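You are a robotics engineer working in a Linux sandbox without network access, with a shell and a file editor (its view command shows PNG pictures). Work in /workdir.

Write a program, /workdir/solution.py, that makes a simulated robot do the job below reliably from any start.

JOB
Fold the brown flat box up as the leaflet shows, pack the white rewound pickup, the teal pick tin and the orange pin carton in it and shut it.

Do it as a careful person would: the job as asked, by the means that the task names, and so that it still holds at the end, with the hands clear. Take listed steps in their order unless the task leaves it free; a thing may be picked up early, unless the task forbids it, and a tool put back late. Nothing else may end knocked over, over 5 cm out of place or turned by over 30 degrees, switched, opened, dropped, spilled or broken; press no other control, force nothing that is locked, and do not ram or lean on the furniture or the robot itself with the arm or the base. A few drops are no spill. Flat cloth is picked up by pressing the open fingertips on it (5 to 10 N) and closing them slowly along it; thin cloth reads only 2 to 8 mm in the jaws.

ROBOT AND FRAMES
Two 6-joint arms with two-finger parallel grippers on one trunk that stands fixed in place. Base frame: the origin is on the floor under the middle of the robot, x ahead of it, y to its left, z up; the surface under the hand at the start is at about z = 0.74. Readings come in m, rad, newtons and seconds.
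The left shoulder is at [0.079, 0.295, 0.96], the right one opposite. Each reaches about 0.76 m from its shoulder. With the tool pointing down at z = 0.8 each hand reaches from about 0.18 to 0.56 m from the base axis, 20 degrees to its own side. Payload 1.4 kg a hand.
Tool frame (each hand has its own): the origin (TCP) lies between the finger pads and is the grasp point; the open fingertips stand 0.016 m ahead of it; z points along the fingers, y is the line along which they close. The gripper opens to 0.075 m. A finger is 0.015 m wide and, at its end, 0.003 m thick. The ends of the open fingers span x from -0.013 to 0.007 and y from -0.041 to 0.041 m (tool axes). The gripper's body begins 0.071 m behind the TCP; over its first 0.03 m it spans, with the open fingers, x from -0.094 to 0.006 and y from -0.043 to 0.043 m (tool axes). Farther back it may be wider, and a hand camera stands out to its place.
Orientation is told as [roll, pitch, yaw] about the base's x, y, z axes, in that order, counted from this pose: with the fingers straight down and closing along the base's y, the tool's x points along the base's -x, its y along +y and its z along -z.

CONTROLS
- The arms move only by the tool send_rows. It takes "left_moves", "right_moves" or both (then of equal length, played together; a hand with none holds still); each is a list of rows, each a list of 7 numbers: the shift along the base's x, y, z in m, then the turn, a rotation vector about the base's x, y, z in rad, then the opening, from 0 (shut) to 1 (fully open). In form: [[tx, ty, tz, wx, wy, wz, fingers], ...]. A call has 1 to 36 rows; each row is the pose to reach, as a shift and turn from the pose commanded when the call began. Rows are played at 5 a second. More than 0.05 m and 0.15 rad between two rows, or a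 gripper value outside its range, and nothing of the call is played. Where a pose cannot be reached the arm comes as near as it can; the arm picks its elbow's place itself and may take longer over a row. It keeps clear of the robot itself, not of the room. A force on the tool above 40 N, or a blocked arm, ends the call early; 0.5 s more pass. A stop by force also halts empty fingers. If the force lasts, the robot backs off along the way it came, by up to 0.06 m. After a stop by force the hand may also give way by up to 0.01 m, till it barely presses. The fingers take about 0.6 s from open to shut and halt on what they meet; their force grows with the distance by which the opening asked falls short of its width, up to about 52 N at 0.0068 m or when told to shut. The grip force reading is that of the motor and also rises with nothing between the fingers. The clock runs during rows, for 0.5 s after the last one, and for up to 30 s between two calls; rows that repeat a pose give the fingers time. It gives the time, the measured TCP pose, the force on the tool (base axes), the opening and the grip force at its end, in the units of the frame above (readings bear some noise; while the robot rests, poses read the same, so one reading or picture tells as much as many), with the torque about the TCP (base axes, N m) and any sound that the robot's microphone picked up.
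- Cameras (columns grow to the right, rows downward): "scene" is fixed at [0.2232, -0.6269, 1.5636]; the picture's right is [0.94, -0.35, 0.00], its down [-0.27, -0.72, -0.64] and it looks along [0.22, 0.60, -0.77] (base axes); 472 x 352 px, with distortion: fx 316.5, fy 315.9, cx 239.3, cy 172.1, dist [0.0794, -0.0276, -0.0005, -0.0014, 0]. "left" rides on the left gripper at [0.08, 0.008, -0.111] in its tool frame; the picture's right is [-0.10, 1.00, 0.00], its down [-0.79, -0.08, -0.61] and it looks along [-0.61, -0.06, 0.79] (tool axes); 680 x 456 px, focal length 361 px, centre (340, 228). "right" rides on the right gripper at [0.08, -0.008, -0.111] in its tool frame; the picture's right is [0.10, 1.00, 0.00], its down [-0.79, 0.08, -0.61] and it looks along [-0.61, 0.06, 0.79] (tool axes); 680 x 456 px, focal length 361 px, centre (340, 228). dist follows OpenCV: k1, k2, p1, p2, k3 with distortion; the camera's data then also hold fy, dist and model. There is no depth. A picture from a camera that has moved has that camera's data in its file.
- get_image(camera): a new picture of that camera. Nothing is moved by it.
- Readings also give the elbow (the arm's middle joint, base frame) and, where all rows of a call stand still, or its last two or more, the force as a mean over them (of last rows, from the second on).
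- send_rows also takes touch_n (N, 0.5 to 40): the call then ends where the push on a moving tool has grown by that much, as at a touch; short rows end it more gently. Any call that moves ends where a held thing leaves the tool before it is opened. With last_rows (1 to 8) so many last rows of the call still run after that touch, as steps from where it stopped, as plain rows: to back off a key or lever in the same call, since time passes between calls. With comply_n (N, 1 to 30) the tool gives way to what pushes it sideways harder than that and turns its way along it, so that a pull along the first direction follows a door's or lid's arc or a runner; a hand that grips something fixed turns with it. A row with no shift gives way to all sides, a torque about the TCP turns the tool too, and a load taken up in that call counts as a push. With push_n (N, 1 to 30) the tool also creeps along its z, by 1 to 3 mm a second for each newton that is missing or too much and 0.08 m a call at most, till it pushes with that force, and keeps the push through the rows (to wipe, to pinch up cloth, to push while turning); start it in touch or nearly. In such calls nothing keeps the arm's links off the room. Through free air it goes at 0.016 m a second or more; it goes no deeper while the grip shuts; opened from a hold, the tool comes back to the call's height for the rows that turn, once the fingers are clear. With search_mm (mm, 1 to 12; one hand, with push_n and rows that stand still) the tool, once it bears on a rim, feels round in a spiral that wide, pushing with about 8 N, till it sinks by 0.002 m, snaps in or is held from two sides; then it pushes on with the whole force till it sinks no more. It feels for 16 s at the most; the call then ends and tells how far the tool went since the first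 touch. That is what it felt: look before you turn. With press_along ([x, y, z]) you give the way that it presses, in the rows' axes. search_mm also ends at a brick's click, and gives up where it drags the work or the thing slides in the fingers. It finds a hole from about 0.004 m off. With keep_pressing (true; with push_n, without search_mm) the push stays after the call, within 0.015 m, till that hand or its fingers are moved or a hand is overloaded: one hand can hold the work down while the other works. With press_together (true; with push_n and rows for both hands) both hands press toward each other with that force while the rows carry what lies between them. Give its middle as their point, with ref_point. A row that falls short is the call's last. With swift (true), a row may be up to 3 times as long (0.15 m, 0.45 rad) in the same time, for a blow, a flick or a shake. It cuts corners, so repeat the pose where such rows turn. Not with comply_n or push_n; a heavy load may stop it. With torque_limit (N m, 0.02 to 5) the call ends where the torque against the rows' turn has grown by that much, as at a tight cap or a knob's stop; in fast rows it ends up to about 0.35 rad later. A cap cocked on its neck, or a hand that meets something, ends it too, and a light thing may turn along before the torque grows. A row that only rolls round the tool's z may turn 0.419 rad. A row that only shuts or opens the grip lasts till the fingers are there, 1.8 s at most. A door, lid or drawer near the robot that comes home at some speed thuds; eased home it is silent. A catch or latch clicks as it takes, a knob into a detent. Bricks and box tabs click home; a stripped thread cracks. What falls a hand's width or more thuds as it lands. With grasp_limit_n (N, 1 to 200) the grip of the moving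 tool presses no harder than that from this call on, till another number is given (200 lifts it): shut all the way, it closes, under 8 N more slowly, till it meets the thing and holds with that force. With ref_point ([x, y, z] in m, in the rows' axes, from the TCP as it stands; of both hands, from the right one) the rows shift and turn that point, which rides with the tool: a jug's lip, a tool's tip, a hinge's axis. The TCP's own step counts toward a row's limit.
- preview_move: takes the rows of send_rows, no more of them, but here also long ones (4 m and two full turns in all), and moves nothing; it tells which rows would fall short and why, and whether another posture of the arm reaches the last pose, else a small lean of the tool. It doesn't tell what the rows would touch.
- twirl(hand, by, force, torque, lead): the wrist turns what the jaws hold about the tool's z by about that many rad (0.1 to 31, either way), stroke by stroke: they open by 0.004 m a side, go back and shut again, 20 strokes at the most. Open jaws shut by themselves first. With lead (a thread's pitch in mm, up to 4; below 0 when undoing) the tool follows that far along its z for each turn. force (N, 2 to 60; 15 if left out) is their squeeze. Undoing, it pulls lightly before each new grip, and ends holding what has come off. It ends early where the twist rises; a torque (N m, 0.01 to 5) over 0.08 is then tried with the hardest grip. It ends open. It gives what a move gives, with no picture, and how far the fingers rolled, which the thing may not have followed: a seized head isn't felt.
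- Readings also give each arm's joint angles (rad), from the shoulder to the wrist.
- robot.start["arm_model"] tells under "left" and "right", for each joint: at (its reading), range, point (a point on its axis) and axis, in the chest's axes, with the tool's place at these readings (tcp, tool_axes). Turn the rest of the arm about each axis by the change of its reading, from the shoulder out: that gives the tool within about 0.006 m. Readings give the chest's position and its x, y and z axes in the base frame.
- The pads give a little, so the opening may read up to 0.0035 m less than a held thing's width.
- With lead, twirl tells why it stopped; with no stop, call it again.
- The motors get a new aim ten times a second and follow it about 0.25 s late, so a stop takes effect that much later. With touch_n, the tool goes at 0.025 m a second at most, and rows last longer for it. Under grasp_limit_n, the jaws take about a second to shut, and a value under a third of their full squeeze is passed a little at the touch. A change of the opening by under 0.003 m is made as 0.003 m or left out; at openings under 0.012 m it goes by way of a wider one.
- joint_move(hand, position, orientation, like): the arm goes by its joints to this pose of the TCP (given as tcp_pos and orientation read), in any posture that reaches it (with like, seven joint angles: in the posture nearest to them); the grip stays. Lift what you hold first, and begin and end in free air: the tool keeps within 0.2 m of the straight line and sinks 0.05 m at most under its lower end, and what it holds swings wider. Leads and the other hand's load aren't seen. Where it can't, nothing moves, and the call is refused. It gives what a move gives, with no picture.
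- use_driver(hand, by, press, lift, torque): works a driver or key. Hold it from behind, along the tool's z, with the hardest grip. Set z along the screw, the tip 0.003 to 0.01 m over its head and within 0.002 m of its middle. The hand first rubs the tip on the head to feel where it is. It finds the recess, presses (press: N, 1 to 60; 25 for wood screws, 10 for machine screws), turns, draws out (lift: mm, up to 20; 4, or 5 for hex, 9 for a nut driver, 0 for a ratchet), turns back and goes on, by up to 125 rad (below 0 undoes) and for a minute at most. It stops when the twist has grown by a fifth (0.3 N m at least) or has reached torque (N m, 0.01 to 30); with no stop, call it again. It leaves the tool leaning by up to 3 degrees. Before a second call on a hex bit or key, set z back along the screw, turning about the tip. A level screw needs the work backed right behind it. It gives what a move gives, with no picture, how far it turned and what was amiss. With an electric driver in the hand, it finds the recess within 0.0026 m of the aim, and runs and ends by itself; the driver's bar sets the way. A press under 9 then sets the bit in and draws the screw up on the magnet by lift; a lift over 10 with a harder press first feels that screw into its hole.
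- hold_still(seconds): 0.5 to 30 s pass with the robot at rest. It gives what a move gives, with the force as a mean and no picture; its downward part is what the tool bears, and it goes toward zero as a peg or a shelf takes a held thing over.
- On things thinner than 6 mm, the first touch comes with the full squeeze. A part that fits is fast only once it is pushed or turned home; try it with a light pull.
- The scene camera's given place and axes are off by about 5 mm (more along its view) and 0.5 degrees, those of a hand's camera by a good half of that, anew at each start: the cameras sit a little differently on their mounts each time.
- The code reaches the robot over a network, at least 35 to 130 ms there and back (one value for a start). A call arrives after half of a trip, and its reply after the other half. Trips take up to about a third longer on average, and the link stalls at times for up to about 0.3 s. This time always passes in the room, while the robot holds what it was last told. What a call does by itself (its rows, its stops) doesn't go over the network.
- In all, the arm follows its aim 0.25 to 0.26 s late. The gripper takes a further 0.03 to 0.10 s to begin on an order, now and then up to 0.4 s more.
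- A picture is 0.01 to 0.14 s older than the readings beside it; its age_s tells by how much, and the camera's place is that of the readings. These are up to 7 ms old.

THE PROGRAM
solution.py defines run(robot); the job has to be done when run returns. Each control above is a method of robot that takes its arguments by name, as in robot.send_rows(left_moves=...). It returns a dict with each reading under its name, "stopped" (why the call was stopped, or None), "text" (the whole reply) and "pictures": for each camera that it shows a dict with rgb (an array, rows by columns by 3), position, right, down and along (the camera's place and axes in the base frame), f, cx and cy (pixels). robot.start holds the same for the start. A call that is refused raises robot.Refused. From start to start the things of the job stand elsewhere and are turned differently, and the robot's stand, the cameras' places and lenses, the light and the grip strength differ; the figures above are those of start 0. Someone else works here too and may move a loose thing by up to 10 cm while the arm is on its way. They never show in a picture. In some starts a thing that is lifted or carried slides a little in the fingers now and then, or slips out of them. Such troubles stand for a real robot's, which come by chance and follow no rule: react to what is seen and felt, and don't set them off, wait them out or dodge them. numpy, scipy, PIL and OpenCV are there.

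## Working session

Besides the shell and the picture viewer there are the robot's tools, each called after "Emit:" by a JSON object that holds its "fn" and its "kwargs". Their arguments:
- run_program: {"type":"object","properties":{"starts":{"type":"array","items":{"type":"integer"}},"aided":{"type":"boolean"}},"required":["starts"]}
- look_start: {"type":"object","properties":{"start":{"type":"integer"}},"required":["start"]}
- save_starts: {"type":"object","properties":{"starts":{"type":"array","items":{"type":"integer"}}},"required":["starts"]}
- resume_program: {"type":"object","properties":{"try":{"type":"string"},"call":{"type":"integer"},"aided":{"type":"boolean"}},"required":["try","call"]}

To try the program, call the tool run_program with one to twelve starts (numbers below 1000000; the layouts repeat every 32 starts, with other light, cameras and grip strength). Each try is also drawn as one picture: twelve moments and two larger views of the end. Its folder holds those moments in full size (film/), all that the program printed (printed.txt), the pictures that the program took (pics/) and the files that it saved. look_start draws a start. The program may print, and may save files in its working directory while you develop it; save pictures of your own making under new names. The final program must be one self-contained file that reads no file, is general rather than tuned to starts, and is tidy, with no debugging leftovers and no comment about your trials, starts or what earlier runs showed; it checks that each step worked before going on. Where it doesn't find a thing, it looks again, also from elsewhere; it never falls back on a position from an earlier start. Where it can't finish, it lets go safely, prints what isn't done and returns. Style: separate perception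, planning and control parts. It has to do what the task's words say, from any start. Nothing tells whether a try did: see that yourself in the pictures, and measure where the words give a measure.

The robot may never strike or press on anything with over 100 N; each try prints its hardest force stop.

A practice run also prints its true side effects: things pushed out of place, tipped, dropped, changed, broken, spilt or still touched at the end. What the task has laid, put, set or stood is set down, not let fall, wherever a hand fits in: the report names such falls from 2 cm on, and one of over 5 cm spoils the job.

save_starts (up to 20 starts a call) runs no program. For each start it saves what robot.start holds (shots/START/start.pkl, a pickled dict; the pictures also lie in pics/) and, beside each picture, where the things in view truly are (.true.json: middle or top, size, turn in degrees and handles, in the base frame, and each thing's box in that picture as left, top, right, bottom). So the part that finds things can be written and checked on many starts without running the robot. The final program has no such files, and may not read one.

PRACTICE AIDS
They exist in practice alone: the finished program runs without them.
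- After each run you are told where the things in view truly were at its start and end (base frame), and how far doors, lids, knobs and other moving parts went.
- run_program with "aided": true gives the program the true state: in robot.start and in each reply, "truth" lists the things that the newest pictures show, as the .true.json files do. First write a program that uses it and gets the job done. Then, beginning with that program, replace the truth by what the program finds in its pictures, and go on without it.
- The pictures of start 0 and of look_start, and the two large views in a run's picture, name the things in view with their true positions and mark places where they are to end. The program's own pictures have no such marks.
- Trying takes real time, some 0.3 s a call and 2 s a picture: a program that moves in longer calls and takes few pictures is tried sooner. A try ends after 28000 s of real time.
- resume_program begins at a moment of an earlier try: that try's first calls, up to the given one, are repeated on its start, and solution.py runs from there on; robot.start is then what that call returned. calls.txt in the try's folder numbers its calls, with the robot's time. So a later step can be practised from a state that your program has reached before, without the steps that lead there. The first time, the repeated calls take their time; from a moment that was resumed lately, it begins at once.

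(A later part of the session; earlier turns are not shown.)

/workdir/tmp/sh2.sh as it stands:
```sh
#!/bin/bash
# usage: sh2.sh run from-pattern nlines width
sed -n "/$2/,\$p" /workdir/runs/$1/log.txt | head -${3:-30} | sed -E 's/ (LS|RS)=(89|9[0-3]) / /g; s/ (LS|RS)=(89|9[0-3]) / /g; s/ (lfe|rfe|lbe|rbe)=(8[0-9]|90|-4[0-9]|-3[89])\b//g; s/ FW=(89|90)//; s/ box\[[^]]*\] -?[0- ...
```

```bash
cd /workdir; for s in 49 44 48 53 54 57 58 51; do echo == $s; tmp/sh2.sh 084_start$s '^shut ' 16 170 | grep -v eases | sed -E 's/ (top|IW|lw|rw)=[0-9]+//g'; done
```

```text
== 49
shut left 0
[315] 842s held: BW=39 |r [88.0,-47.6,41.6] P[0.8,-1.5,-12.1] w0
[317] 847s upright: BW=91 lid=16 flap=67 |l [-13.3,-6.2,112.4] P[-0.5,-3.0,1.9] w75 |r [87.6,-46.3,42.1] P[1.6,0.1,-11.5] w0
[318] 849s over: lid=56 flap=67 |l [-11.9,-31.2,82.5] P[-1.0,-1.3,1.6] w75 |r [86.5,-47.9,41.7] P[4.5,-1.8,-8.5] w0
[319] 852s bent 1.7 1.5: BW=83 lid=69 flap=108 |l [-12.7,-16.0,72.2] P[-0.7,1.0,1.7] w44
[320] 853s bent -0.2 1.8: BW=83 lid=68 flap=114 |l [-13.0,-14.1,72.8] P[-0.3,1.1,1.0] w41
[322] 857s bent -1.0 1.8: BW=84 lid=74 flap=112 |l [-12.4,-16.6,64.2] P[-0.7,0.8,1.2] w41
[323] 858s bent -0.8 1.6: BW=85 lid=77 flap=111 |l [-12.0,-18.1,58.9] P[-0.5,0.8,0.8] w41
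[324] 858s bent -1.0 1.4: BW=86 lid=81 flap=111 |l [-11.9,-18.8,54.0] P[-0.7,0.2,1.1] w41
[325] 859s dipped -1.0: BW=86 lid=84 flap=108 |l [-11.8,-19.3,48.9] P[-0.6,-0.3,1.1] w41
[326] 862s peeled: BW=86 lid=86 flap=91 |l [-12.4,-26.5,49.9] P[-0.6,-2.7,1.1] w58
[327] 863s pressed: BW=90 lid=94 flap=86 |l [-13.6,-28.8,44.4] P[0.5,-1.9,-5.4] w62
[329] 872s shut: lid=95 flap=85 |l [-14.8,-33.5,115.9] P[0.1,-0.2,2.6] w62
  [332] fit shut l n294 s0.95 d[0.4,-4.1,0.3] -0.6 BW?=87/87 lid?=90/95/89/89 flap=66/85
[337] 890s end: 
== 44
shut left 0
[265] 751s held: BW=38 |r [85.3,-48.7,42.6] P[5.0,-1.4,-8.8] w0
[267] 756s upright: BW=91 lid=16 flap=67 |l [-11.7,-3.8,111.7] P[-2.3,-4.3,6.0] w75 |r [85.2,-46.9,42.7] P[4.3,0.7,-9.0] w0
[268] 758s over: lid=57 flap=67 |l [-11.4,-30.7,82.4] P[-1.3,-1.3,1.6] w75 |r [85.2,-48.2,42.5] P[6.6,-2.3,-7.8] w0
[269] 761s bent 3.4 1.5: BW=84 lid=71 flap=102 |l [-13.5,-17.4,72.1] P[-0.3,1.7,0.8] w43
[270] 762s bent 2.5 2.2: BW=84 lid=71 flap=102 |l [-14.0,-16.5,72.1] P[-0.6,2.3,1.1] w43
[272] 765s bent -4.1 2.6: BW=85 lid=76 flap=91 |l [-13.1,-13.3,65.6] P[-0.3,0.8,0.7] w43
[273] 767s bent -2.7 1.8: BW=85 lid=78 flap=93 |l [-12.1,-15.9,61.0] P[-0.4,-0.4,0.4] w40
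[274] 768s bent -2.1 1.2: BW=86 lid=81 flap=92 |l [-12.0,-17.5,55.3] P[-0.3,-0.0,0.2] w40
[275] 768s dipped -3.9: BW=86 lid=82 flap=100 |l [-10.7,-16.2,53.0] P[-0.2,-0.3,-2.1] w40
[276] 771s peeled: BW=87 lid=86 flap=91 |l [-12.1,-24.0,50.0] P[-2.3,-4.4,4.6] w59
[277] 772s pressed: BW=88 lid=96 flap=84 |l [-14.1,-25.4,44.4] P[-1.1,-2.8,-2.3] w61
[279] 782s shut: BW=87 lid=96 flap=84 |l [-13.1,-33.5,116.0] P[0.0,-0.1,2.0] w61
  [282] fit shut l n295 s0.98 d[-2.1,-6.3,-0.8] -0.5 BW?=87/87 lid?=90/96/89/89 flap=66/84
[287] 800s end:
== 48
shut right 0
[291] 774s held: BW=39 |l [-85.2,-51.4,41.5] P[-3.9,-1.2,-10.4] w0
[293] 779s upright: BW=91 lid=14 flap=68 |r [12.2,-2.9,116.9] P[0.2,-2.5,0.1] w75 |l [-85.8,-49.8,41.8] P[-2.0,1.4,-12.1] w0
[294] 781s over: lid=58 flap=67 |r [12.0,-32.2,83.3] P[1.1,-1.5,1.3] w75 |l [-84.8,-51.2,41.7] P[-4.3,-1.3,-10.4] w0
[295] 784s bent -0.5 1.5: BW=84 lid=68 flap=112 |r [14.1,-14.3,74.1] P[-0.3,1.1,-0.6] w40
[296] 785s bent -0.4 1.4: BW=84 lid=68 flap=111 |r [14.2,-14.4,74.0] P[-0.3,1.2,-0.7] w40
[298] 788s bent -0.4 1.3: BW=85 lid=75 flap=110 |r [14.1,-17.9,64.4] P[-0.0,0.9,-0.0] w40
[299] 789s bent -0.6 1.2: BW=85 lid=78 flap=110 |r [14.2,-18.9,59.1] P[-0.6,0.5,-0.4] w40
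[300] 790s bent 0.1 1.1: BW=86 lid=82 flap=109 |r [13.6,-20.5,53.8] P[-0.0,0.2,0.2] w40
[301] 790s dipped -0.0: BW=86 lid=85 flap=109 |r [13.8,-21.0,49.2] P[-0.3,1.0,-0.9] w40
[302] 794s peeled: BW=87 lid=88 flap=90 |r [12.6,-28.2,50.1] P[0.7,-2.1,-0.3] w58
[303] 795s pressed: BW=89 lid=95 flap=85 |r [14.7,-29.2,45.2] P[-0.2,-2.0,-6.0] w62
[305] 804s shut: BW=87 lid=95 flap=84 |r [13.6,-36.2,116.2] P[0.3,-0.1,2.5] w62
  [308] fit shut r n288 s0.96 d[2.5,-4.3,-0.5] -1.9 BW?=87/87 lid?=90/95/89/89 flap=66/84
[313] 821s end:
== 53
shut left 0
[287] 785s held: BW=40 |r [84.3,-48.1,43.3] P[6.2,-1.4,-9.7] w0
[289] 790s upright: BW=91 lid=15 flap=67 |l [-11.4,-4.0,116.5] P[0.4,-1.6,-1.6] w75 |r [84.6,-45.9,43.3] P[4.7,0.7,-10.8] w0
[290] 793s over: lid=56 flap=67 |l [-11.1,-29.6,83.6] P[-0.6,-1.7,0.1] w74 |r [82.9,-48.0,43.1] P[9.6,-1.6,-7.1] w0
[291] 795s bent 2.7 1.5: BW=83 lid=69 flap=104 |l [-12.4,-15.9,76.2] P[-0.2,1.9,-1.0] w42
[292] 796s bent 2.4 2.0: BW=83 lid=69 flap=104 |l [-12.6,-15.6,76.3] P[0.4,2.5,-1.7] w42
[294] 800s bent -2.0 2.4: BW=85 lid=76 flap=96 |l [-11.7,-15.5,65.2] P[-0.8,1.2,0.7] w42
[295] 800s bent -1.7 2.0: BW=85 lid=79 flap=94 |l [-11.0,-17.0,60.4] P[0.0,1.5,-0.7] w42
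[296] 801s bent -1.4 1.6: BW=86 lid=82 flap=93 |l [-11.3,-18.2,55.6] P[-0.7,0.9,-0.2] w41
[297] 802s dipped -5.1: BW=86 lid=82 flap=102 |l [-10.4,-15.1,53.2] P[0.1,-0.3,-1.5] w41
[298] 805s peeled: BW=86 lid=86 flap=91 |l [-11.3,-21.8,51.5] P[-1.2,-3.6,1.3] w57
[299] 806s pressed: BW=90 lid=93 flap=87 |l [-13.3,-27.0,45.2] P[0.1,-2.1,-4.6] w62
[301] 815s shut: lid=94 flap=86 |l [-11.6,-32.6,116.8] P[0.6,-0.3,0.3] w62
  [304] fit shut l n279 s0.98 d[-0.1,-0.1,0.1] -1.0 BW?=86/87 lid?=90/94 lbe=79/89 flap=66/86
[309] 832s end: flap=86
== 54
shut right 0
[250] 684s held: BW=39 |l [-84.0,-47.7,41.7] P[-6.8,-2.6,-8.3] w0
[252] 689s upright: BW=91 lid=18 flap=68 |r [10.9,-4.8,114.1] P[0.7,-3.0,0.8] w75 |l [-85.0,-46.0,41.9] P[-4.8,-0.3,-10.2] w0
[253] 691s over: lid=59 flap=67 |r [10.9,-31.5,83.8] P[0.7,-1.3,-0.3] w75 |l [-84.7,-47.6,41.9] P[-5.0,-2.0,-9.9] w0
[254] 694s bent -1.1 1.5: BW=86 lid=65 flap=111 |r [13.6,-13.2,75.8] P[-0.3,1.4,-1.4] w41
[255] 696s bent -2.3 1.3: BW=85 lid=64 flap=115 |r [13.1,-12.0,76.7] P[-1.0,1.4,-2.8] w39
[257] 699s bent -1.5 0.8: BW=85 lid=74 flap=113 |r [13.2,-16.6,65.9] P[-0.3,0.5,-1.3] w40
[258] 700s bent -0.6 0.5: BW=86 lid=78 flap=113 |r [12.9,-18.8,60.2] P[-0.4,0.5,-1.3] w40
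[259] 701s bent 0.0 0.4: BW=86 lid=82 flap=113 |r [12.6,-20.3,54.9] P[0.4,-0.0,-0.4] w40
[260] 702s dipped 0.4: BW=87 lid=85 flap=112 |r [12.4,-21.3,49.4] P[-0.2,0.4,-1.6] w39
[261] 705s peeled: BW=87 lid=89 flap=90 |r [12.4,-27.5,50.7] P[0.7,-2.3,-0.6] w58
[262] 706s pressed: BW=89 lid=95 flap=85 |r [13.7,-29.6,46.2] P[0.1,-2.3,-6.2] w62
[264] 715s shut: BW=87 lid=95 flap=84 |r [13.0,-34.8,118.2] P[-0.7,-0.1,-0.5] w62
  [267] fit shut r n271 s0.93 d[2.6,-9.5,-0.6] -3.0 BW?=86/87 lid?=90/95/89/89 flap=66/84
[272] 734s end:
== 57
shut left 0
[253] 671s held: BW=40 |r [84.0,-51.7,44.3] P[2.9,-0.6,-12.0] w0
[255] 676s upright: BW=91 lid=14 flap=68 |l [-11.7,-2.9,117.4] P[-0.6,-2.1,0.7] w75 |r [83.8,-51.1,44.7] P[3.0,1.3,-11.9] w0
[256] 678s over: lid=57 flap=68 |l [-11.2,-31.9,83.8] P[-0.5,-1.0,-0.9] w75 |r [83.8,-52.1,44.3] P[2.7,-0.2,-12.0] w0
[257] 681s bent 1.8 1.5: BW=85 lid=67 flap=108 |l [-13.2,-16.4,75.4] P[0.4,1.9,-1.9] w40
[258] 682s bent 0.7 1.9: BW=83 lid=68 flap=107 |l [-13.2,-15.2,75.7] P[0.7,1.9,-2.1] w40
[260] 685s bent -1.4 2.0: BW=85 lid=75 flap=104 |l [-12.1,-16.8,66.2] P[0.5,2.1,-2.0] w40
[261] 686s bent -0.8 1.7: BW=85 lid=78 flap=103 |l [-11.9,-18.7,60.7] P[-0.1,1.4,-1.1] w40
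[262] 687s bent -0.7 1.6: BW=86 lid=81 flap=103 |l [-12.1,-19.7,55.4] P[0.1,1.2,-1.3] w40
[263] 688s dipped -1.4: BW=86 lid=83 flap=104 |l [-12.0,-19.6,52.1] P[1.0,3.0,-4.1] w40
[264] 691s peeled: BW=86 lid=87 flap=91 |l [-11.9,-27.4,51.4] P[-0.5,-2.5,-0.7] w58
[265] 692s pressed: BW=89 lid=95 flap=85 |l [-13.6,-30.0,45.1] P[-0.5,-2.2,-4.5] w62
[267] 701s shut: lid=95 flap=84 |l [-12.3,-35.4,118.6] P[0.6,-0.2,-0.4] w62
  [270] fit shut l n281 s0.94 d[-1.1,-2.8,-1.0] 0.2 BW?=86/87 lid?=91/95/89 rbe=79/89 flap=68/84
[275] 719s end:
== 58
shut left 0
[254] 723s held: BW=39 |r [86.3,-47.8,42.1] P[2.6,-0.9,-11.8] w0
[256] 728s upright: BW=91 lid=16 flap=67 |l [-12.4,-5.4,115.0] P[0.4,-1.9,-2.0] w75 |r [85.3,-46.6,42.5] P[4.3,0.8,-10.6] w0
[257] 730s over: lid=57 flap=67 |l [-10.7,-31.8,84.0] P[-0.4,-1.1,-0.8] w75 |r [84.9,-48.4,42.0] P[6.4,-1.4,-8.9] w0
[258] 733s bent 5.8 1.5: lid=72 flap=96 |l [-13.5,-20.3,74.5] P[0.7,3.7,-3.6] w40
[259] 734s bent 3.9 2.7: lid=71 flap=99 |l [-13.9,-18.4,75.0] P[0.4,3.8,-2.3] w40
[261] 737s bent -4.4 2.7: BW=85 lid=75 flap=88 |l [-11.4,-13.8,67.7] P[0.6,1.2,-1.4] w40
[262] 738s bent -3.7 1.8: BW=85 lid=76 flap=89 |l [-10.9,-15.9,64.0] P[0.9,2.3,-4.5] w40
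[263] 739s bent -5.7 1.0: FW=91 BW=85 lid=76 flap=92 |l [-11.6,-14.7,60.8] P[2.1,2.7,-7.5] w41
   resumed 0
[265] 741s dipped -6.0: BW=86 lid=80 flap=96 |l [-8.8,-15.0,55.3] P[-0.3,-1.2,-2.3] w40
[266] 744s peeled: BW=86 lid=86 flap=91 |l [-11.0,-23.1,51.1] P[-1.2,-3.6,2.0] w57
[267] 746s pressed: BW=87 lid=96 flap=84 |l [-12.7,-27.1,46.1] P[-0.2,-2.1,-5.4] w62
[269] 754s shut: lid=96 flap=83 |l [-13.0,-38.6,115.6] P[-0.9,0.4,4.6] w62
  [272] fit shut l n290 s0.99 d[1.6,-9.1,-1.2] -3.1 BW?=86/87 lid?=91/96 flap=66/83
== 51
shut left 0
[237] 662s held: BW=41 |r [86.1,-49.8,41.7] P[2.8,-0.9,-10.6] w0
[239] 667s upright: BW=91 lid=18 flap=61 |l [-11.0,-6.3,114.8] P[-1.1,-2.7,0.6] w75 |r [86.3,-47.9,42.0] P[2.1,0.9,-11.5] w0
[240] 670s over: lid=58 flap=61 |l [-11.1,-32.1,84.2] P[-0.6,-1.0,-1.2] w75 |r [85.3,-48.8,41.6] P[4.6,-1.6,-9.8] w0
[241] 672s bent 6.3 1.5: BW=84 lid=73 flap=92 |l [-14.1,-20.9,73.4] P[1.3,3.1,-2.4] w40
[242] 673s bent 5.6 2.8: BW=84 lid=73 flap=92 |l [-14.7,-20.2,73.6] P[0.9,4.0,-1.7] w40
[244] 676s bent -4.2 3.0: BW=85 lid=77 flap=79 |l [-13.1,-14.1,67.4] P[0.9,2.8,-2.3] w40
[245] 677s bent -3.9 2.1: BW=85 lid=77 flap=80 |l [-12.9,-15.7,65.2] P[1.8,3.9,-5.8] w40
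[246] 678s bent -3.3 1.4: lfe=91 FW=91 BW=85 lid=76 flap=81 |l [-12.2,-17.2,63.3] P[4.8,9.0,-12.9] w40
[247] 679s dipped -9.9: lfe=91 FW=91 BW=85 lid=76 flap=82 |l [-6.2,-11.2,62.7] P[3.1,5.1,-11.7] w40
[248] 682s peeled: BW=91 lid=84 flap=40 |l [-8.5,-27.1,52.6] P[-2.0,-3.4,-0.1] w56
[249] 683s pressed: BW=88 lid=90 flap=-4 |l [-9.1,-29.1,48.8] P[-1.3,-2.2,-7.4] w61
[251] 692s shut: BW=80 lid=63 flap=14 |l [-12.2,-34.2,117.3] P[-0.1,-0.6,1.3] w62
  [254] fit shut l n204 s0.98 d[5.4,22.3,-0.1] -4.1 BW?=52/80 lid?=52/53/92/101 flap=62/17
shut: not yet as it should be: back,lid
```

```bash
cd /workdir; for s in 52 56; do echo == $s; tmp/sh2.sh 084_start$s '^ears ' 34 200 | sed -E 's/np.float64//g'; done; grep -E "peak|pinched| flap:" runs/084_start51/log.txt runs/084_start47/log.txt runs/084_start48/log.txt | grep flap= | cut -c1-20,100-260 | head -14
```

```text
== 52
ears left 0
  eases front ear [([0.0,7.0,0.0],(4.2)),([5.0,0.0,0.0],(0.1))]
[70] 184s front first: LS=95 lfe=47 FW=-2 top=1 BW=1 box[355,99,742] -84 t1 |l [-69.7,-81.0,12.8] P[1.8,0.8,0.7] w0
[73] 197s front second: LS=94 lfe=94 top=1 flap=1 |l [-78.2,-43.3,18.3] P[-1.3,5.9,-3.1] w0
  eases back ear [([0.0,0.0,0.0],(0.0)),([0.0,0.0,0.0],(0.0))]
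[78] 218s back: RS=82 lfe=93 rfe=-34 lbe=53 top=1 lw=1 |l [-88.8,58.7,14.5] P[7.1,-9.7,0.9] w0
  [85] fit ears l n223 s0.99 d[-1.1,-11.9,0.7] -1.3 LS?=82/92 lfe?=56/55 lbe?=20/22/-34
ears: not yet as it should be: left side,left front ear,left back ear
carry left [347.  106.7] -83.0
  [88] fit side l n229 s0.98 d[0.5,-0.3,0.7] -0.1/-34 LS=82/92
[90] 254s gripped: RS=82 lfe=55 rfe=-34 lbe=22 top=1 lw=1 |l [-95.8,8.7,21.7] P[0.1,-0.2,0.7] w2
[91] 256s drawn: RS=82 lfe=55 rfe=-34 lbe=22 top=1 lw=1 |l [-101.5,19.1,22.4] P[0.3,-0.1,-0.7] w2
  [96] fit ears l n214 s0.98 d[1.5,-1.9,0.3] -0.6 LS?=85/90 lfe?=54/55 lbe?=21/22/-34
ears left 1
  eases front ear [([0.0,7.0,0.0],(4.2)),([5.0,0.0,0.0],(0.1))]
[99] 282s front second: LS=94 RS=82 lfe=94 top=1 flap=1 |l [-77.9,-41.4,20.1] P[-1.5,5.0,-5.2] w0
  eases back ear [([0.0,0.0,0.0],(0.0)),([0.0,0.0,0.0],(0.0))]
ears: stopped in row 8 (left hand): the force on the tool passed its limit at 40 N (the readings are from after the stop); the commanded pose is now the measured one
[104] 301s setback: LS=95 RS=80 lfe=94 rfe=-32 lbe=28 rbe=-35 top=1 lw=1 |l [-89.1,87.2,40.2] P[0.0,0.0,0.0] w0 |r [47.3,-8.7,3.3] P[0.0,0.0,0.0] w0 STOP stopped in row 8 (left hand): the force on the
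  [112] fit ears l n187 s0.96 d[-18.9,14.9,0.9] -8.0 LS?=87/95 lfe?=94/94 lbe?=28/28/-31
carry left [347.   98.5] -83.0
  [115] fit side l n216 s0.97 d[0.0,-0.3,0.9] -0.1/-31 LS=81/95
[117] 334s gripped: LS=94 RS=80 lfe=94 rfe=-32 lbe=23 rbe=-35 top=1 lw=1 box[367,125,747] -92 t3 |l [-100.3,6.2,19.6] P[1.2,0.3,3.2] w2
[118] 337s drawn: RS=81 lfe=61 rfe=-32 lbe=22 rbe=-35 top=1 BW=-1 lw=1 |l [-72.5,-16.8,19.2] P[1.4,0.1,2.9] w2
  [123] fit ears l n235 s0.95 d[-3.8,0.7,0.5] -0.6 LS?=82/92 lfe?=54/55 lbe?=22/22/-32
ears left 2
  eases front ear [([0.0,7.0,0.0],(2.8)),([5.0,0.0,0.0],(0.1))]
[126] 362s front second: LS=94 RS=81 lfe=94 rbe=-35 top=1 flap=1 |l [-80.0,-47.0,16.0] P[-0.0,7.1,1.2] w0
  eases back ear [([0.0,0.0,0.0],(0.0)),([0.0,0.0,0.0],(0.0))]
ears: stopped in row 8 (left hand): the force on the tool passed its limit at 44 N (the readings are from after the stop); the commanded pose is now the measured one
[131] 381s setback: LS=95 RS=80 lfe=94 rfe=-29 lbe=28 rbe=-32 top=1 lw=1 |l [-92.8,86.8,39.7] P[0.0,0.0,0.0] w0 |r [51.6,-10.0,2.8] P[0.0,0.0,0.0] w0 STOP stopped in row 8 (left hand): the force on th
  [139] fit ears l n193 s0.94 d[-11.5,12.5,1.1] -6.9 LS?=97/95 lfe?=93/94 lbe?=28/28/-29
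carry left [347.  108.2] -83.0
  [142] fit side l n192 s0.96 d[-0.1,-0.2,0.9] -0.0/-29
== 56
ears left 0
  eases front ear [([0.0,7.0,0.0],(2.0)),([0.0,0.0,0.0],(0.0))]
[70] 188s front first: LS=94 lfe=47 FW=-2 BW=1 box[352,62,742] -90 t1 |l [-68.0,-80.3,13.6] P[2.1,1.4,-2.3] w0
[73] 201s front second: LS=94 lfe=94 BW=1 box[366,80,742] -97 t1 |l [-74.4,-47.6,19.0] P[-2.6,7.0,-4.3] w0
  eases back ear [([0.0,0.0,0.0],(0.0)),([0.0,0.0,0.0],(0.0))]
[78] 222s back: RS=81 lfe=55 rfe=-32 lbe=134 |l [-69.7,23.5,13.5] P[-0.6,-0.0,1.0] w0
  [85] fit ears l n208 s0.97 d[-13.4,8.9,1.2] -5.1 LS?=77/76 lfe?=54/55 lbe?=58/61/-32
ears: not yet as it should be: left side,left front ear,left back ear
carry left [353.   63.9] -90.0
  [88] fit side l n202 s0.96 d[-0.8,-0.0,0.8] 0.1/-32
[90] 258s gripped: RS=81 lfe=55 rfe=-32 lbe=61 |l [-96.0,7.8,21.9] P[-0.1,0.0,0.1] w2
[91] 260s drawn: RS=81 lfe=55 rfe=-32 lbe=61 |l [-82.2,-7.9,23.1] P[0.0,0.0,-1.6] w2
  [96] fit ears l n216 s0.99 d[-0.2,0.4,1.2] 0.0 LS?=92/90 lfe?=54/55 lbe?=60/61/-32
ears left 1
  eases front ear [([0.0,7.0,0.0],(2.2)),([0.0,0.0,0.0],(0.0))]
[99] 286s front second: lfe=94 lbe=61 rbe=-36 |l [-72.7,-47.4,19.8] P[-3.1,6.6,-5.5] w0
  eases back ear [([0.0,0.0,0.0],(0.0)),([0.0,0.0,0.0],(0.0))]
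[104] 306s back: RS=80 lfe=55 rfe=-31 lbe=66 rbe=-35 |l [-71.7,22.1,13.8] P[0.0,0.2,0.1] w0
  [111] fit ears l n209 s0.95 d[-14.5,12.0,1.1] -6.4 LS?=81/81 lfe?=56/55 lbe?=60/61/-31
ears: not yet as it should be: left side,left front ear,left back ear
carry left [353.   58.7] -90.0
  [114] fit side l n233 s0.97 d[-0.9,0.5,1.2] 0.1/-31
[116] 343s gripped: RS=80 lfe=55 rfe=-31 lbe=61 |l [-95.4,8.1,22.2] P[-0.1,0.0,-0.6] w2
[117] 345s drawn: RS=81 lfe=55 rfe=-31 lbe=61 |l [-74.7,-12.7,22.5] P[-0.1,-0.1,-1.0] w2
  [122] fit ears l n237 s0.99 d[0.6,-0.5,0.6] -0.2 LS?=81/90 lfe?=56/55 lbe?=55/61/-31
ears left 2
  eases front ear [([0.0,7.0,0.0],(2.1)),([0.0,0.0,0.0],(0.0))]
[125] 372s front second: lfe=94 lbe=61 rbe=-34 |l [-72.5,-46.3,19.6] P[-3.1,6.4,-5.8] w0
  eases back ear [([0.0,0.0,0.0],(0.0)),([0.0,0.0,0.0],(0.0))]
ears: stopped in row 12 (left hand): the force on the tool passed its limit at 42 N (the readings are from after the stop); the commanded pose is now the measured one
[130] 392s setback: RS=80 rfe=-30 lbe=60 rbe=-31 |l [-70.7,82.9,39.3] P[0.0,0.0,0.0] w0 |r [52.0,-9.6,2.4] P[0.0,0.0,0.0] w0 STOP stopped in row 12 (left hand): the force on the tool passed its limit 
  [138] fit ears l n237 s0.99 d[-10.6,11.5,1.1] -6.1 LS?=83/92 lfe?=54/55 lbe?=58/63/-30
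carry left [353.   62.7] -90.0
  [141] fit side l n240 s0.99 d[-0.5,0.0,1.1] 0.1 LS=80/92 lbe=54/63/-30
runs/084_start51/logd=4 flap=45 lw=99 rw=102 box[426, 27, 741] -87 t0 |l tip[-48.5, 168.0, 104.9] P[3.3, 0.6, -2.1] w3
runs/084_start51/log6 flap=107 lw=92 rw=102 box[442, 24, 742] -90 t1 |l tip[-40.5, 179.4, 96.5] P[1.8, 2.2, -3.4] w3
runs/084_start51/log lid=4 flap=61 lw=92 box[439, 25, 743] -88 t2 |l tip[-79.6, 147.2, 146.9] P[-1.1, -1.8, 2.4] w20
runs/084_start51/logd=28 flap=56 lw=98 box[440, 35, 741] -84 t0 |l tip[-42.1, 159.1, 115.3] P[-1.4, -1.9, 2.3] w0
runs/084_start51/log6 flap=95 lw=98 box[440, 35, 741] -84 t0 |l tip[-40.1, 169.8, 101.7] P[-0.2, -0.4, -1.7] w0
runs/084_start51/log5 flap=63 lw=98 box[439, 35, 741] -84 t0 |l tip[-79.8, 134.0, 156.0] P[-0.1, -0.7, 0.7] w20
runs/084_start51/logd=32 flap=56 lw=98 box[444, 34, 741] -85 t0 |l tip[-43.0, 160.1, 117.8] P[2.7, 0.6, -3.0] w0
runs/084_start51/log9 flap=92 lw=98 box[444, 34, 741] -85 t0 |l tip[-39.1, 168.6, 102.2] P[-0.1, 0.0, -1.6] w0
runs/084_start51/log8 flap=63 lw=98 box[443, 34, 741] -84 t0 |l tip[-81.7, 134.1, 156.8] P[-0.4, -0.3, 0.1] w20
runs/084_start51/logd=27 flap=48 rw=98 box[391, 19, 741] -95 t0 |r tip[41.0, 159.9, 113.8] P[0.0, 0.1, -0.3] w0
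runs/084_start51/log0 flap=111 rw=98 box[391, 19, 741] -95 t0 |r tip[42.5, 175.8, 107.3] P[0.3, -2.0, -2.1] w0
runs/084_start51/log30 flap=63 rw=98 box[391, 19, 741] -95 t0 |r tip[80.3, 139.4, 154.2] P[0.5, -0.6, 1.0] w20
runs/084_start51/logid=24 flap=48 rw=98 box[390, 19, 741] -94 t0 |r tip[42.3, 157.0, 117.5] P[-1.5, 0.9, -2.2] w0
runs/084_start51/log4 flap=96 rw=98 box[390, 19, 741] -94 t0 |r tip[41.3, 172.6, 112.4] P[-1.3, 1.5, -4.0] w0
```

```bash
cd /workdir; for r in runs/084_start* runs/081_start*; do echo "== $r"; grep -E "front first|front second|eases front ear| back: .*be=" $r/log.txt | head -8 | sed -E 's/np.float64//g; s/ box\[[^]]*\] -?[0-9]+ t[0-9]//; s/ (top|BW|FW|flap|lw|rw|IW|lid)=-?[0-9]+//g; s/, /,/g; s/^\[[0-9]+\] [0-9]+s //; s/ w0//' | awk '/eases/{printf "%s ", $4; next} /front first/{printf "F:%s %s ", $3,$4; next} /front second/{sub("front second: ",""); printf "S:%s\n", $0; next} {next}' | cut -c1-220; done 2>&1 | head -80
```

```text
== runs/084_start40
[([0.0,7.0,0.0],(38.3)),([0.0,0.0,0.0],(0.0))] F:LS=94 RS=91 [([0.0,7.0,0.0],(59.5)),([0.0,0.0,0.0],(0.0))] F:LS=95 RS=91 [([0.0,7.0,0.0],(45.4)),([0.0,0.0,0.0],(0.0))] F:LS=95 RS=91 [([0.0,7.0,0.0],(44.0)),([0.0,0.0,0.0
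== runs/084_start44
[([0.0,0.0,0.0],(0.2)),([0.0,-8.0,0.0],(0.2))] F:LS=93 RS=92 S:LS=85 lfe=147 lbe=-39 rbe=-41 |l tip[-75.6,-21.5,15.2] P[-0.7,0.4,-0.3]
[([0.0,0.0,0.0],(0.0)),([0.0,0.0,0.0],(0.0))] F:RS=93 lfe=85 S:RS=85 rfe=147 lbe=83 rbe=-41 |r tip[75.2,-20.6,13.6] P[0.3,0.0,0.9]
== runs/084_start47
[([0.0,0.0,0.0],(0.0)),([0.0,-8.0,0.0],(0.2))] F:LS=92 RS=92 S:LS=85 lfe=147 lbe=-40 rbe=-42 |l tip[-75.6,-20.4,14.5] P[-0.5,0.3,-0.5]
[([0.0,0.0,0.0],(0.0)),([0.0,0.0,0.0],(0.0))] F:LS=92 RS=93 S:RS=84 rfe=151 lbe=83 rbe=-41 |r tip[75.8,-21.7,15.3] P[0.4,0.3,-0.4]
== runs/084_start48
[([0.0,0.0,0.0],(0.7)),([0.0,0.0,0.0],(0.0))] F:LS=93 RS=92 S:LS=83 lfe=147 lbe=-40 rbe=-40 |l tip[-75.3,-21.1,15.0] P[-0.6,0.2,0.2]
[([0.0,0.0,0.0],(0.0)),([0.0,-16.0,0.0],(0.6))] F:LS=92 RS=93 S:RS=86 rfe=147 lbe=84 rbe=-40 |r tip[76.1,-20.0,13.9] P[0.3,0.3,0.0]
== runs/084_start49
[([0.0,0.0,0.0],(0.8)),([0.0,-8.0,0.0],(0.2))] F:LS=93 RS=91 S:LS=86 lfe=148 lbe=-40 rbe=-39 |l tip[-75.3,-21.7,13.4] P[-0.2,0.2,1.4]
[([0.0,0.0,0.0],(0.0)),([0.0,0.0,0.0],(0.0))] F:LS=90 RS=93 S:RS=84 rfe=146 lbe=84 rbe=-39 |r tip[75.2,-21.2,14.0] P[0.3,0.1,0.7]
== runs/084_start51
[([0.0,0.0,0.0],(0.0)),([0.0,-16.0,0.0],(0.6))] F:LS=93 RS=92 S:LS=83 lfe=149 lbe=-40 rbe=-41 |l tip[-75.7,-21.0,14.3] P[-0.5,0.2,0.5]
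[([0.0,0.0,0.0],(0.0)),([0.0,0.0,0.0],(0.0))] F:RS=93 lfe=86 S:RS=84 rfe=148 lbe=84 rbe=-41 |r tip[75.1,-20.7,15.2] P[0.7,0.5,-0.9]
== runs/084_start52
[([0.0,7.0,0.0],(4.2)),([5.0,0.0,0.0],(0.1))] F:LS=95 RS=89 S:LS=94 RS=89 lfe=94 rbe=-40 |l tip[-78.2,-43.3,18.3] P[-1.3,5.9,-3.1]
[([0.0,7.0,0.0],(4.2)),([5.0,0.0,0.0],(0.1))] S:LS=94 RS=82 lfe=94 rbe=-38 |l tip[-77.9,-41.4,20.1] P[-1.5,5.0,-5.2]
[([0.0,7.0,0.0],(2.8)),([5.0,0.0,0.0],(0.1))] S:LS=94 RS=81 lfe=94 rbe=-35 |l tip[-80.0,-47.0,16.0] P[-0.0,7.1,1.2]
== runs/084_start53
[([0.0,0.0,0.0],(0.0)),([0.0,0.0,0.0],(0.0))] F:LS=92 RS=91 S:LS=82 lfe=147 lbe=-38 rbe=-39 |l tip[-74.9,-20.3,14.5] P[-0.6,0.3,-0.2]
[([0.0,0.0,0.0],(0.0)),([0.0,0.0,0.0],(0.0))] F:RS=93 lfe=85 S:RS=83 rfe=147 lbe=83 rbe=-39 |r tip[76.1,-20.4,13.6] P[0.4,0.2,0.9]
== runs/084_start54
[([0.0,0.0,0.0],(0.0)),([0.0,0.0,0.0],(0.0))] F:LS=93 RS=90 S:LS=84 lfe=147 lbe=-40 rbe=-38 |l tip[-75.0,-20.6,14.5] P[-0.3,-0.1,0.3]
[([0.0,0.0,0.0],(0.0)),([0.0,-16.0,0.0],(0.6))] F:LS=92 RS=93 S:RS=83 rfe=146 lbe=83 rbe=-38 |r tip[75.1,-21.3,14.8] P[0.6,0.2,-0.3]
== runs/084_start56
[([0.0,7.0,0.0],(2.0)),([0.0,0.0,0.0],(0.0))] F:LS=94 RS=91 S:LS=94 RS=91 lfe=94 rbe=-39 |l tip[-74.4,-47.6,19.0] P[-2.6,7.0,-4.3]
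[([0.0,7.0,0.0],(2.2)),([0.0,0.0,0.0],(0.0))] S:LS=93 lfe=94 lbe=61 rbe=-36 |l tip[-72.7,-47.4,19.8] P[-3.1,6.6,-5.5]
[([0.0,7.0,0.0],(2.1)),([0.0,0.0,0.0],(0.0))] 
== runs/084_start57
[([0.0,0.0,0.0],(0.0)),([0.0,-8.0,0.0],(0.2))] F:LS=93 RS=91 S:LS=85 lfe=147 lbe=-40 rbe=-39 |l tip[-76.3,-21.3,14.4] P[-0.3,0.1,1.6]
[([0.0,0.0,0.0],(0.0)),([0.0,0.0,0.0],(0.0))] F:RS=94 lfe=85 S:RS=84 rfe=146 lbe=83 rbe=-39 |r tip[74.8,-20.3,13.9] P[0.4,0.4,-0.6]
== runs/084_start58
[([0.0,0.0,0.0],(0.0)),([0.0,-8.0,0.0],(0.2))] F:LS=93 RS=92 S:LS=84 lfe=149 lbe=-41 rbe=-41 |l tip[-74.6,-21.3,15.3] P[-0.9,0.6,-1.9]
[([0.0,0.0,0.0],(0.0)),([0.0,0.0,0.0],(0.0))] F:RS=92 lfe=86 S:RS=85 rfe=148 lbe=85 rbe=-41 |r tip[75.9,-20.8,15.6] P[0.7,0.6,-1.3]
== runs/081_start34
[([0.0,0.0,0.0],(0.0)),([5.0,-8.0,0.0],(0.2))] F:LS=93 RS=92 S:LS=87 lfe=146 lbe=-42 rbe=-42 |l tip[-75.1,-20.4,14.7] P[-0.4,0.1,-1.5]
[([0.0,0.0,0.0],(0.0)),([0.0,0.0,0.0],(0.0))] F:RS=93 lfe=84 S:RS=86 rfe=147 lbe=86 rbe=-42 |r tip[74.5,-21.9,14.1] P[0.6,0.4,0.3]
== runs/081_start39
[([0.0,0.0,0.0],(0.1)),([5.0,-8.0,0.0],(0.2))] F:LS=93 RS=92 S:LS=86 lfe=147 lbe=-42 rbe=-42 |l tip[-74.5,-21.2,14.2] P[-0.5,0.1,0.7]
[([0.0,0.0,0.0],(0.0)),([0.0,0.0,0.0],(0.0))] F:RS=94 lfe=84 S:RS=86 rfe=149 lbe=83 rbe=-42 |r tip[75.4,-21.5,15.1] P[0.3,0.2,-0.5]
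== runs/081_start43
[([0.0,0.0,0.0],(0.0)),([0.0,-8.0,0.0],(0.2))] F:LS=93 RS=92 S:LS=84 lfe=148 lbe=-41 rbe=-42 |l tip[-75.0,-20.6,14.2] P[-0.7,0.6,-1.0]
[([0.0,0.0,0.0],(0.0)),([0.0,0.0,0.0],(0.0))] F:RS=93 lfe=85 S:RS=84 rfe=148 lbe=84 rbe=-42 |r tip[75.2,-20.8,15.3] P[0.8,0.8,-1.9]
== runs/081_start44
[([0.0,0.0,0.0],(0.0)),([0.0,0.0,0.0],(0.0))] F:LS=93 RS=92 S:LS=86 lfe=147 lbe=-41 rbe=-42 |l tip[-75.4,-21.3,14.8] P[-0.6,0.3,-0.7]
[([0.0,0.0,0.0],(0.0)),([0.0,0.0,0.0],(0.0))] F:RS=93 lfe=85 S:RS=86 rfe=147 lbe=84 rbe=-42 |r tip[74.8,-21.3,14.3] P[0.5,0.4,-0.7]
== runs/081_start45
[([0.0,0.0,0.0],(0.0)),([5.0,0.0,0.0],(0.1))] F:LS=93 RS=90 S:LS=88 lfe=147 lbe=-42 rbe=-42 |l tip[-74.1,-20.1,14.2] P[-0.7,0.3,-0.9]
[([0.0,0.0,0.0],(0.0)),([0.0,0.0,0.0],(0.0))] F:RS=93 lfe=85 S:RS=85 rfe=149 lbe=84 rbe=-42 |r tip[75.8,-20.6,14.8] P[0.5,0.0,0.5]
== runs/081_start46
[([0.0,0.0,0.0],(0.0)),([0.0,0.0,0.0],(0.0))] F:LS=93 RS=92 S:LS=84 RS=92 lfe=148 lbe=-41 rbe=-41 |l tip[-75.3,-20.4,14.7] P[-0.7,0.4,-0.1]
[([0.0,0.0,0.0],(0.1)),([0.0,-8.0,0.0],(0.2))] F:LS=92 RS=93 S:LS=92 RS=87 rfe=152 lbe=84 rbe=-41 |r tip[75.7,-20.5,14.4] P[0.6,0.6,-0.8]
== runs/081_start47
[([0.0,0.0,0.0],(0.0)),([0.0,-8.0,0.0],(0.2))] F:LS=93 RS=93 S:LS=87 lfe=146 lbe=-42 rbe=-43 |l tip[-74.9,-21.5,13.9] P[-0.4,0.3,0.8]
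[([0.0,0.0,0.0],(0.0)),([0.0,0.0,0.0],(0.0))] F:LS=92 RS=93 S:RS=86 rfe=152 lbe=84 rbe=-43 |r tip[75.8,-21.3,15.6] P[0.6,0.6,-1.3]
== runs/081_start48
[([0.0,0.0,0.0],(0.7)),([0.0,0.0,0.0],(0.0))] F:LS=93 RS=92 S:LS=87 lfe=148 lbe=-42 rbe=-42 |l tip[-75.3,-21.3,14.6] P[-0.6,0.8,-1.1]
[([0.0,0.0,0.0],(0.0)),([0.0,-16.0,0.0],(0.6))] F:LS=92 RS=93 S:RS=86 rfe=148 lbe=83 rbe=-42 |r tip[75.5,-21.3,14.4] P[0.6,0.5,0.2]
== runs/081_start49
[([0.0,0.0,0.0],(0.0)),([0.0,-8.0,0.0],(0.2))] F:LS=93 RS=92 S:LS=86 lfe=149 lbe=-41 rbe=-41 |l tip[-75.9,-20.2,14.2] P[-0.5,0.2,-0.0]
[([0.0,0.0,0.0],(0.0)),([0.0,0.0,0.0],(0.0))] F:RS=93 lfe=86 S:RS=85 rfe=146 lbe=84 rbe=-41 |r tip[74.2,-21.2,15.3] P[0.7,0.6,-2.0]
== runs/081_start50
[([0.0,0.0,0.0],(0.0)),([0.0,0.0,0.0],(0.0))] F:LS=93 RS=90 S:LS=87 lfe=146 lbe=-42 rbe=-42 |l tip[-74.6,-20.8,14.0] P[-0.5,-0.1,1.8]
[([0.0,0.0,0.0],(0.0)),([0.0,0.0,0.0],(0.0))] F:RS=93 lfe=84 S:RS=84 rfe=147 lbe=83 rbe=-42 |r tip[75.7,-20.8,14.6] P[0.3,0.3,-1.1]
== runs/081_start52
[([0.0,7.0,0.0],(9.0)),([0.0,-8.0,0.0],(0.2))] F:LS=94 RS=90 [([0.0,7.0,0.0],(9.6)),([0.0,-8.0,0.0],(0.2))] F:LS=94 RS=90 [([0.0,7.0,0.0],(9.2)),([0.0,-8.0,0.0],(0.2))] F:LS=94 RS=90 [([0.0,7.0,0.0],(8.9)),([0.0,-8.0,0.0
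== runs/081_start56
[([0.0,7.0,0.0],(1.7)),([0.0,0.0,0.0],(0.0))] F:LS=94 RS=92 [([0.0,7.0,0.0],(1.8)),([0.0,0.0,0.0],(0.0))] F:LS=94 RS=92 [([0.0,7.0,0.0],(1.9)),([0.0,0.0,0.0],(0.0))] F:LS=94 RS=92 [([0.0,7.0,0.0],(1.7)),([0.0,0.0,0.0],(0
```

```bash
cd /workdir; cat tmp/ear1.py; cat dev/fake.py; cat dev/t_8.py; sed -n '/^class Chain/,/^def /p' dev/p0_geo.py
```

```text
import sys; sys.path.insert(0,'/workdir/dev')
from synth import *
import p3_job
lay,B=synth(20); ch=lay.chains['left']
def ear(site,hand,stroke,angle,push,along,head=130):
    side=SIDE_OF[hand]; c,s=cos_sin(max(angle,0))
    heading=-side*np.clip(angle,0,40) if stroke=="front first" else side*min(180-angle,head)
    slope=20 if stroke=="front first" else np.interp(angle,[2,20,50,90],[35,30,18,14])
    al=along*np.interp(angle,[2,24,60,110],[0,1,1,0])*(stroke!='front first')
    lean=(side*(slope*c+al*s),-slope*s+al*c)
    return site.against(f"{hand} front ear",{f"{hand} side":88,f"{hand} front ear":angle},(side*108,-92),heading,lean,push)
xs=np.arange(.29,.48,.01)
for along in (15,22):
    W_=[ear(Site(np.eye(4)),'left','front second',a,1.4,along) for a in (2,12,26,40,54,70,90,120,148)]
    W1=[ear(Site(np.eye(4)),'left','front first',a,1.4,along) for a in (-54,-20,10,40,72)]
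    print('along',along,' x:',' '.join(f'{x*1000:4.0f}' for x in xs))
    for y,yaw in ((0,-90),(.05,-90),(.1,-90),(.05,-75),(.05,-105),(0,-105)):
        bs=np.array([on_table(x,y,yaw*DEG) for x in xs]); P=np.array([w.strained() for w in W_]); sl=ch.slack(bs[:,None]@P); s1=ch.slack(bs[:,None]@np.array([w.strained() for w in W1]))
        print(f'{y:5.2f} {yaw:5d}',' '.join(f'{v*1000:3.0f}{"abcdefghi"[k]}' for v,k in zip(sl.min(1),sl.argmin(1))))
        if along==0: print('   first   ',' '.join(f'{v*1000:3.0f}{"abcdefghi"[k]}' for v,k in zip(s1.min(1),s1.argmin(1))))
"""offline robot that tracks its aims perfectly; checks reach and clearances"""
from synth import *
import p4_run
class FakeRig(Rig):
    def __init__(s,start):
        s.arms={h:Arm(start,h) for h in HANDS}; s.heard=[]; s.t=0; s.worst={}; s.reply={'stopped':None}; s.job=None
        for a in s.arms.values(): a.aim=a.tool
    def wait(s,seconds=.5): s.t+=seconds
    def look(s,c): return None
    def settle(s): pass
    def send(s,orders,grip):
        n=len(next(iter(orders.values()))); s.t+=n*.2+.7; j=s.job
        if grip==22: s.heard=['click click']
        if j: lay=j.layout; bp=box_points(j.angles,4); tree=cKDTree(apply(j.box,bp))
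        for i in range(n):
            for h,o in orders.items():
                a=s.arms[h]; told,way=o[i]
                if np.linalg.norm(told[:3,3]-a.told[:3,3])>.05: s.worst['ROW']=-1
                if np.linalg.norm(turn_vector(told[:3,:3]@a.told[:3,:3].T))>.15: s.worst['TURN']=-1
                a.joints=a.order_for(way.pose,way.effort,a.joints)[1]; a.told=told; a.aim=way.pose; a.grip=way.width/OPENING; a.effort=way.effort; a.width=way.width if grip!=18 else s.job.w
                s.low(h[0]+'sl',a.chain.slack(way.pose)*1000+8)
                if j:
                    P=hand_points(a.width); s.low(h[0]+'room',lay.room(way.pose[None],P)[0]*1000+6)
                    s.low(h[0]+'body',tree.query(apply(way.pose,P[P[:,2]<-.045]),distance_upper_bound=.03)[0].min()*1000)
            P={h:apply(a.aim,hand_points(a.grip*OPENING)) for h,a in s.arms.items()}
            s.low('hands',cKDTree(P['left']).query(P['right'],distance_upper_bound=.03)[0].min()*1000)
        return None,n-1
    def low(s,k,v): s.worst[k]=min(s.worst.get(k,99),v)
def fakejob(k):
    st=pickle.load(open(f'/workdir/shots/{k}/start.pkl','rb')); lay,B=synth(k)
    class J(p4_run.Job):
        def __init__(s): s.rig=FakeRig(st); s.chains=lay.chains; s.box=B; s.angles={}; s.lines=[]; s.table=lay.table; s.items={n:tpose(L[k][f]) for n,f in FULL.items()}; s.packed={}; s.latched=False; s.tried=defaultdict(list); s.stages=[]
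        def survey(s): s.rig.move(**{h:[parked(h)] for h in HANDS}); s.rig.worst={}; s.rig.t=40; s.rig.job=s
        def inspect(s,hand,step,doubts=None): s.rig.fly({hand:box_view(s.chains[hand],hand,s.box,p4_run.VIEWS[step])}); s.note('view '+step,hand)
        def plan_packing(s,name): r=super().plan_packing(name); s.w=r[2]; return r
        def meet_edge(s,h,p,hold): s.touch_mat(h,p,hold); s.rig.move(**{h:[p.sliding(0,0,p.PRESS,9),p.sliding(0,0,p.PRESS,3)]})
        def withdraw(s): raise GiveUp('setback '+s.out.getvalue().splitlines()[-1])
        def spot(s,*a): return True
        def ck(s,n): s.note(n); s.lines.append('\n   '+n) if s.lines and s.lines[-1][0]!='\n' else 0
        def carry(s,goal,hand): s.lines.append(f'>{hand[0]}{fmt(goal)}'); super().carry(goal,hand)
        def note(s,tag,*h):
            bad={k:round(v) for k,v in s.rig.worst.items() if v<8}; s.rig.worst={}
            if tag in('picked','over','lifted','turned','down') or tag[:5]=='drawn': bad={k:v for k,v in bad.items() if k[1:] not in('room','body')}
            if bad: s.lines.append(f'{tag}/{h[0][0] if h else ""}{bad}'.replace("'",''))
    return J()
if __name__=='__main__':
    import io,contextlib
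    p4_run.sight=lambda *a:[]
    for k in map(int,sys.argv[1:]):
        j=fakejob(k)
        j.out=io.StringIO()
        with contextlib.redirect_stdout(j.out):
            try:
                j.begin()
                while j.stages: j.next_stage()
            except GiveUp as e: j.lines.append(f'GIVEUP {e} at {j.stages[0]}')
        print(k,round(j.rig.t),' '.join(l for l in j.lines if l[0]!='\n'),flush=True)
from plot import *
import p4_run
d=pickle.load(open('../runs/078_start40/ck_s0.pkl','rb')); st=d['extra']['state']; lay=Layout(st['chains'],st['table'],st['items']); B=d['extra']['B']
lay2,B2=synth(8); lay3,B3=synth(20)
cv2.imwrite('../tmp/m.png',np.hstack([draw(lay,st['items'],[B]),draw(lay2,st['items'],[B2]),draw(lay3,{n:tpose(L[20][f]) for n,f in FULL.items()},[B3])]))
ang={'left side':92,'right side':92}
for name,l in (('real8',lay),('syn20',lay3)):
  outline=lowest_of(box_points(ang,10),16*MM)
  places=np.array(list(product(np.arange(.27,.42,.01),np.arange(-.06,.2,.02),np.arange(-150,-29,10)*DEG))); boxes=np.array([on_table(*p) for p in places])
  ly=l.lying_costs(boxes,outline); ok=ly<12; boxes=boxes[ok]; ly=ly[ok]; print(name,ok.sum())
  for steps,hands in [(("front ear","back ear"),("left",)),(("front ear","back ear"),("right",)),(("catch",),HANDS),(("roll",),HANDS),(("wing",),("left",)),(("wing",),("right",)),(("back",),HANDS),(("shut",),HANDS)]:
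    c=np.min([l.step_costs(boxes,steps,h) for h in hands],0)+ly; i=c.argmin(); print('  ',steps,hands,round(c[i],1),round(ly[i],1),fmt(boxes[i]))
class Chain:
    """Forward and inverse kinematics of one arm, as its motors reckon them."""

    JOINTS = [0, 1, 3, 4, 5, 6]
    BEAM_CORNER = (0.157, 0.832)

    def __init__(self, start, hand):
        model = start["arm_model"][hand]
        chest = np.array(start["chest position"])
        self.home = np.array(model["at"])[self.JOINTS]
        self.limits = np.array(model["range"])[self.JOINTS]
        self.points = np.array(model["point"])[self.JOINTS] + chest
        self.axes = unit(np.array(model["axis"])[self.JOINTS])
        self.tool = pose(np.array(model["tcp"]) + chest,
                         Rotation.from_matrix(np.array(model["tool_axes"]).T).as_matrix())
        self.drift = np.zeros(3)  # From the told to the true place of a hand that is near the chest.

    def links(self, joints):
        """The tool's pose and a point and the direction of each joint's axis."""
        frame, points, axes = np.eye(4), [], []
        for point, axis, change in zip(self.points, self.axes, joints - self.home):
            points.append(apply(frame, point))
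            axes.append(frame[:3, :3] @ axis)
            frame = frame @ about(point, axis * change)
        return frame @ self.tool, np.array(points), np.array(axes)

    def forward(self, joints):
        return self.links(joints)[0]

    def solve(self, goal, joints):
        """The joint angles nearest to the goal, and by how much they miss it."""
        for _ in range(30):
            tool, points, axes = self.links(joints)
            error = np.r_[goal[:3, 3] - tool[:3, 3], 0.2 * turn_vector(goal[:3, :3] @ tool[:3, :3].T)]
            if np.abs(error).max() < 2e-5:
                break
            jacobian = np.vstack([np.cross(axes, tool[:3, 3] - points).T, 0.2 * axes.T])
            step = np.linalg.solve(jacobian.T @ jacobian + 1e-5 * np.eye(6), jacobian.T @ error)
            joints = np.clip(joints + step * min(1.0, 0.4 / np.abs(step).max()), *self.limits.T)
        return joints, np.linalg.norm(error)

    def margin(self, joints):
        return np.minimum(joints - self.limits[:, 0], self.limits[:, 1] - joints).min()

    def slack(self, tools):
        """For many true poses of the tool, about how far (m) each is from the end of the reach and from the chest."""
        across, fingers, place = tools[..., :3, 0], tools[..., :3, 2], tools[..., :3, 3]
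        wrist = place - 0.1663 * fingers - 0.044 * across - [*self.points[0, :2], self.points[1, 2]]
        outward = unit(wrist * [1, 1, 0])
        sideways = np.cross(Z, outward)
        link = unit(fingers - dot(fingers, sideways)[..., None] * sideways)
        span = wrist - 0.074 * link - 0.02 * outward
        length = np.linalg.norm(span, axis=-1)
        forearm = np.arctan2(dot(span, outward), span[..., 2]) + 0.24 + np.arccos(
            np.clip((length ** 2 - 0.0061) / (0.5044 * length), -1, 1))
        pitch = wrap(np.arctan2(dot(link, outward), link[..., 2]) - forearm)
        roll = np.arccos(np.clip(dot(across, np.cross(sideways, link)), -1, 1))
        return np.min([0.51 - length, 0.15 * (1.5 - np.abs(pitch)), 0.15 * (2.0 - roll),
                       self.off_chest(pose(-self.drift) @ tools)], 0)

    def off_chest(self, tools):
        """For many poses that the tool is told, how far the hand stays from the robot's own body."""
        across, fingers, place = tools[..., :3, 0], tools[..., :3, 2], tools[..., :3, 3]
        camera, body = place + 0.08 * across - 0.118 * fingers, place - 0.044 * across - 0.078 * fingers
        margins = [camera[..., 0] - 0.13]
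        for point, from_beam, from_shoulder in ((camera, 0.043, 0.1), (body, 0.065, 0.125)):
            beyond = point[..., ::2] - self.BEAM_CORNER
            margins += [np.linalg.norm(np.maximum(beyond, 0), axis=-1) + np.minimum(beyond.max(-1), 0) - from_beam,
                        np.linalg.norm(point[..., :2] - self.points[0, :2], axis=-1) - from_shoulder]
        return np.min(margins, 0)

    def way_off_chest(self, tool):
        """The least shift that keeps the hand off the robot's body."""
        gap, *nearby = self.off_chest(np.array([pose(shift) @ tool for shift in (0 * X, MM * X, MM * Y, MM * Z)]))
        return max(4 * MM - gap, 0) * unit(np.array(nearby) - gap)
```

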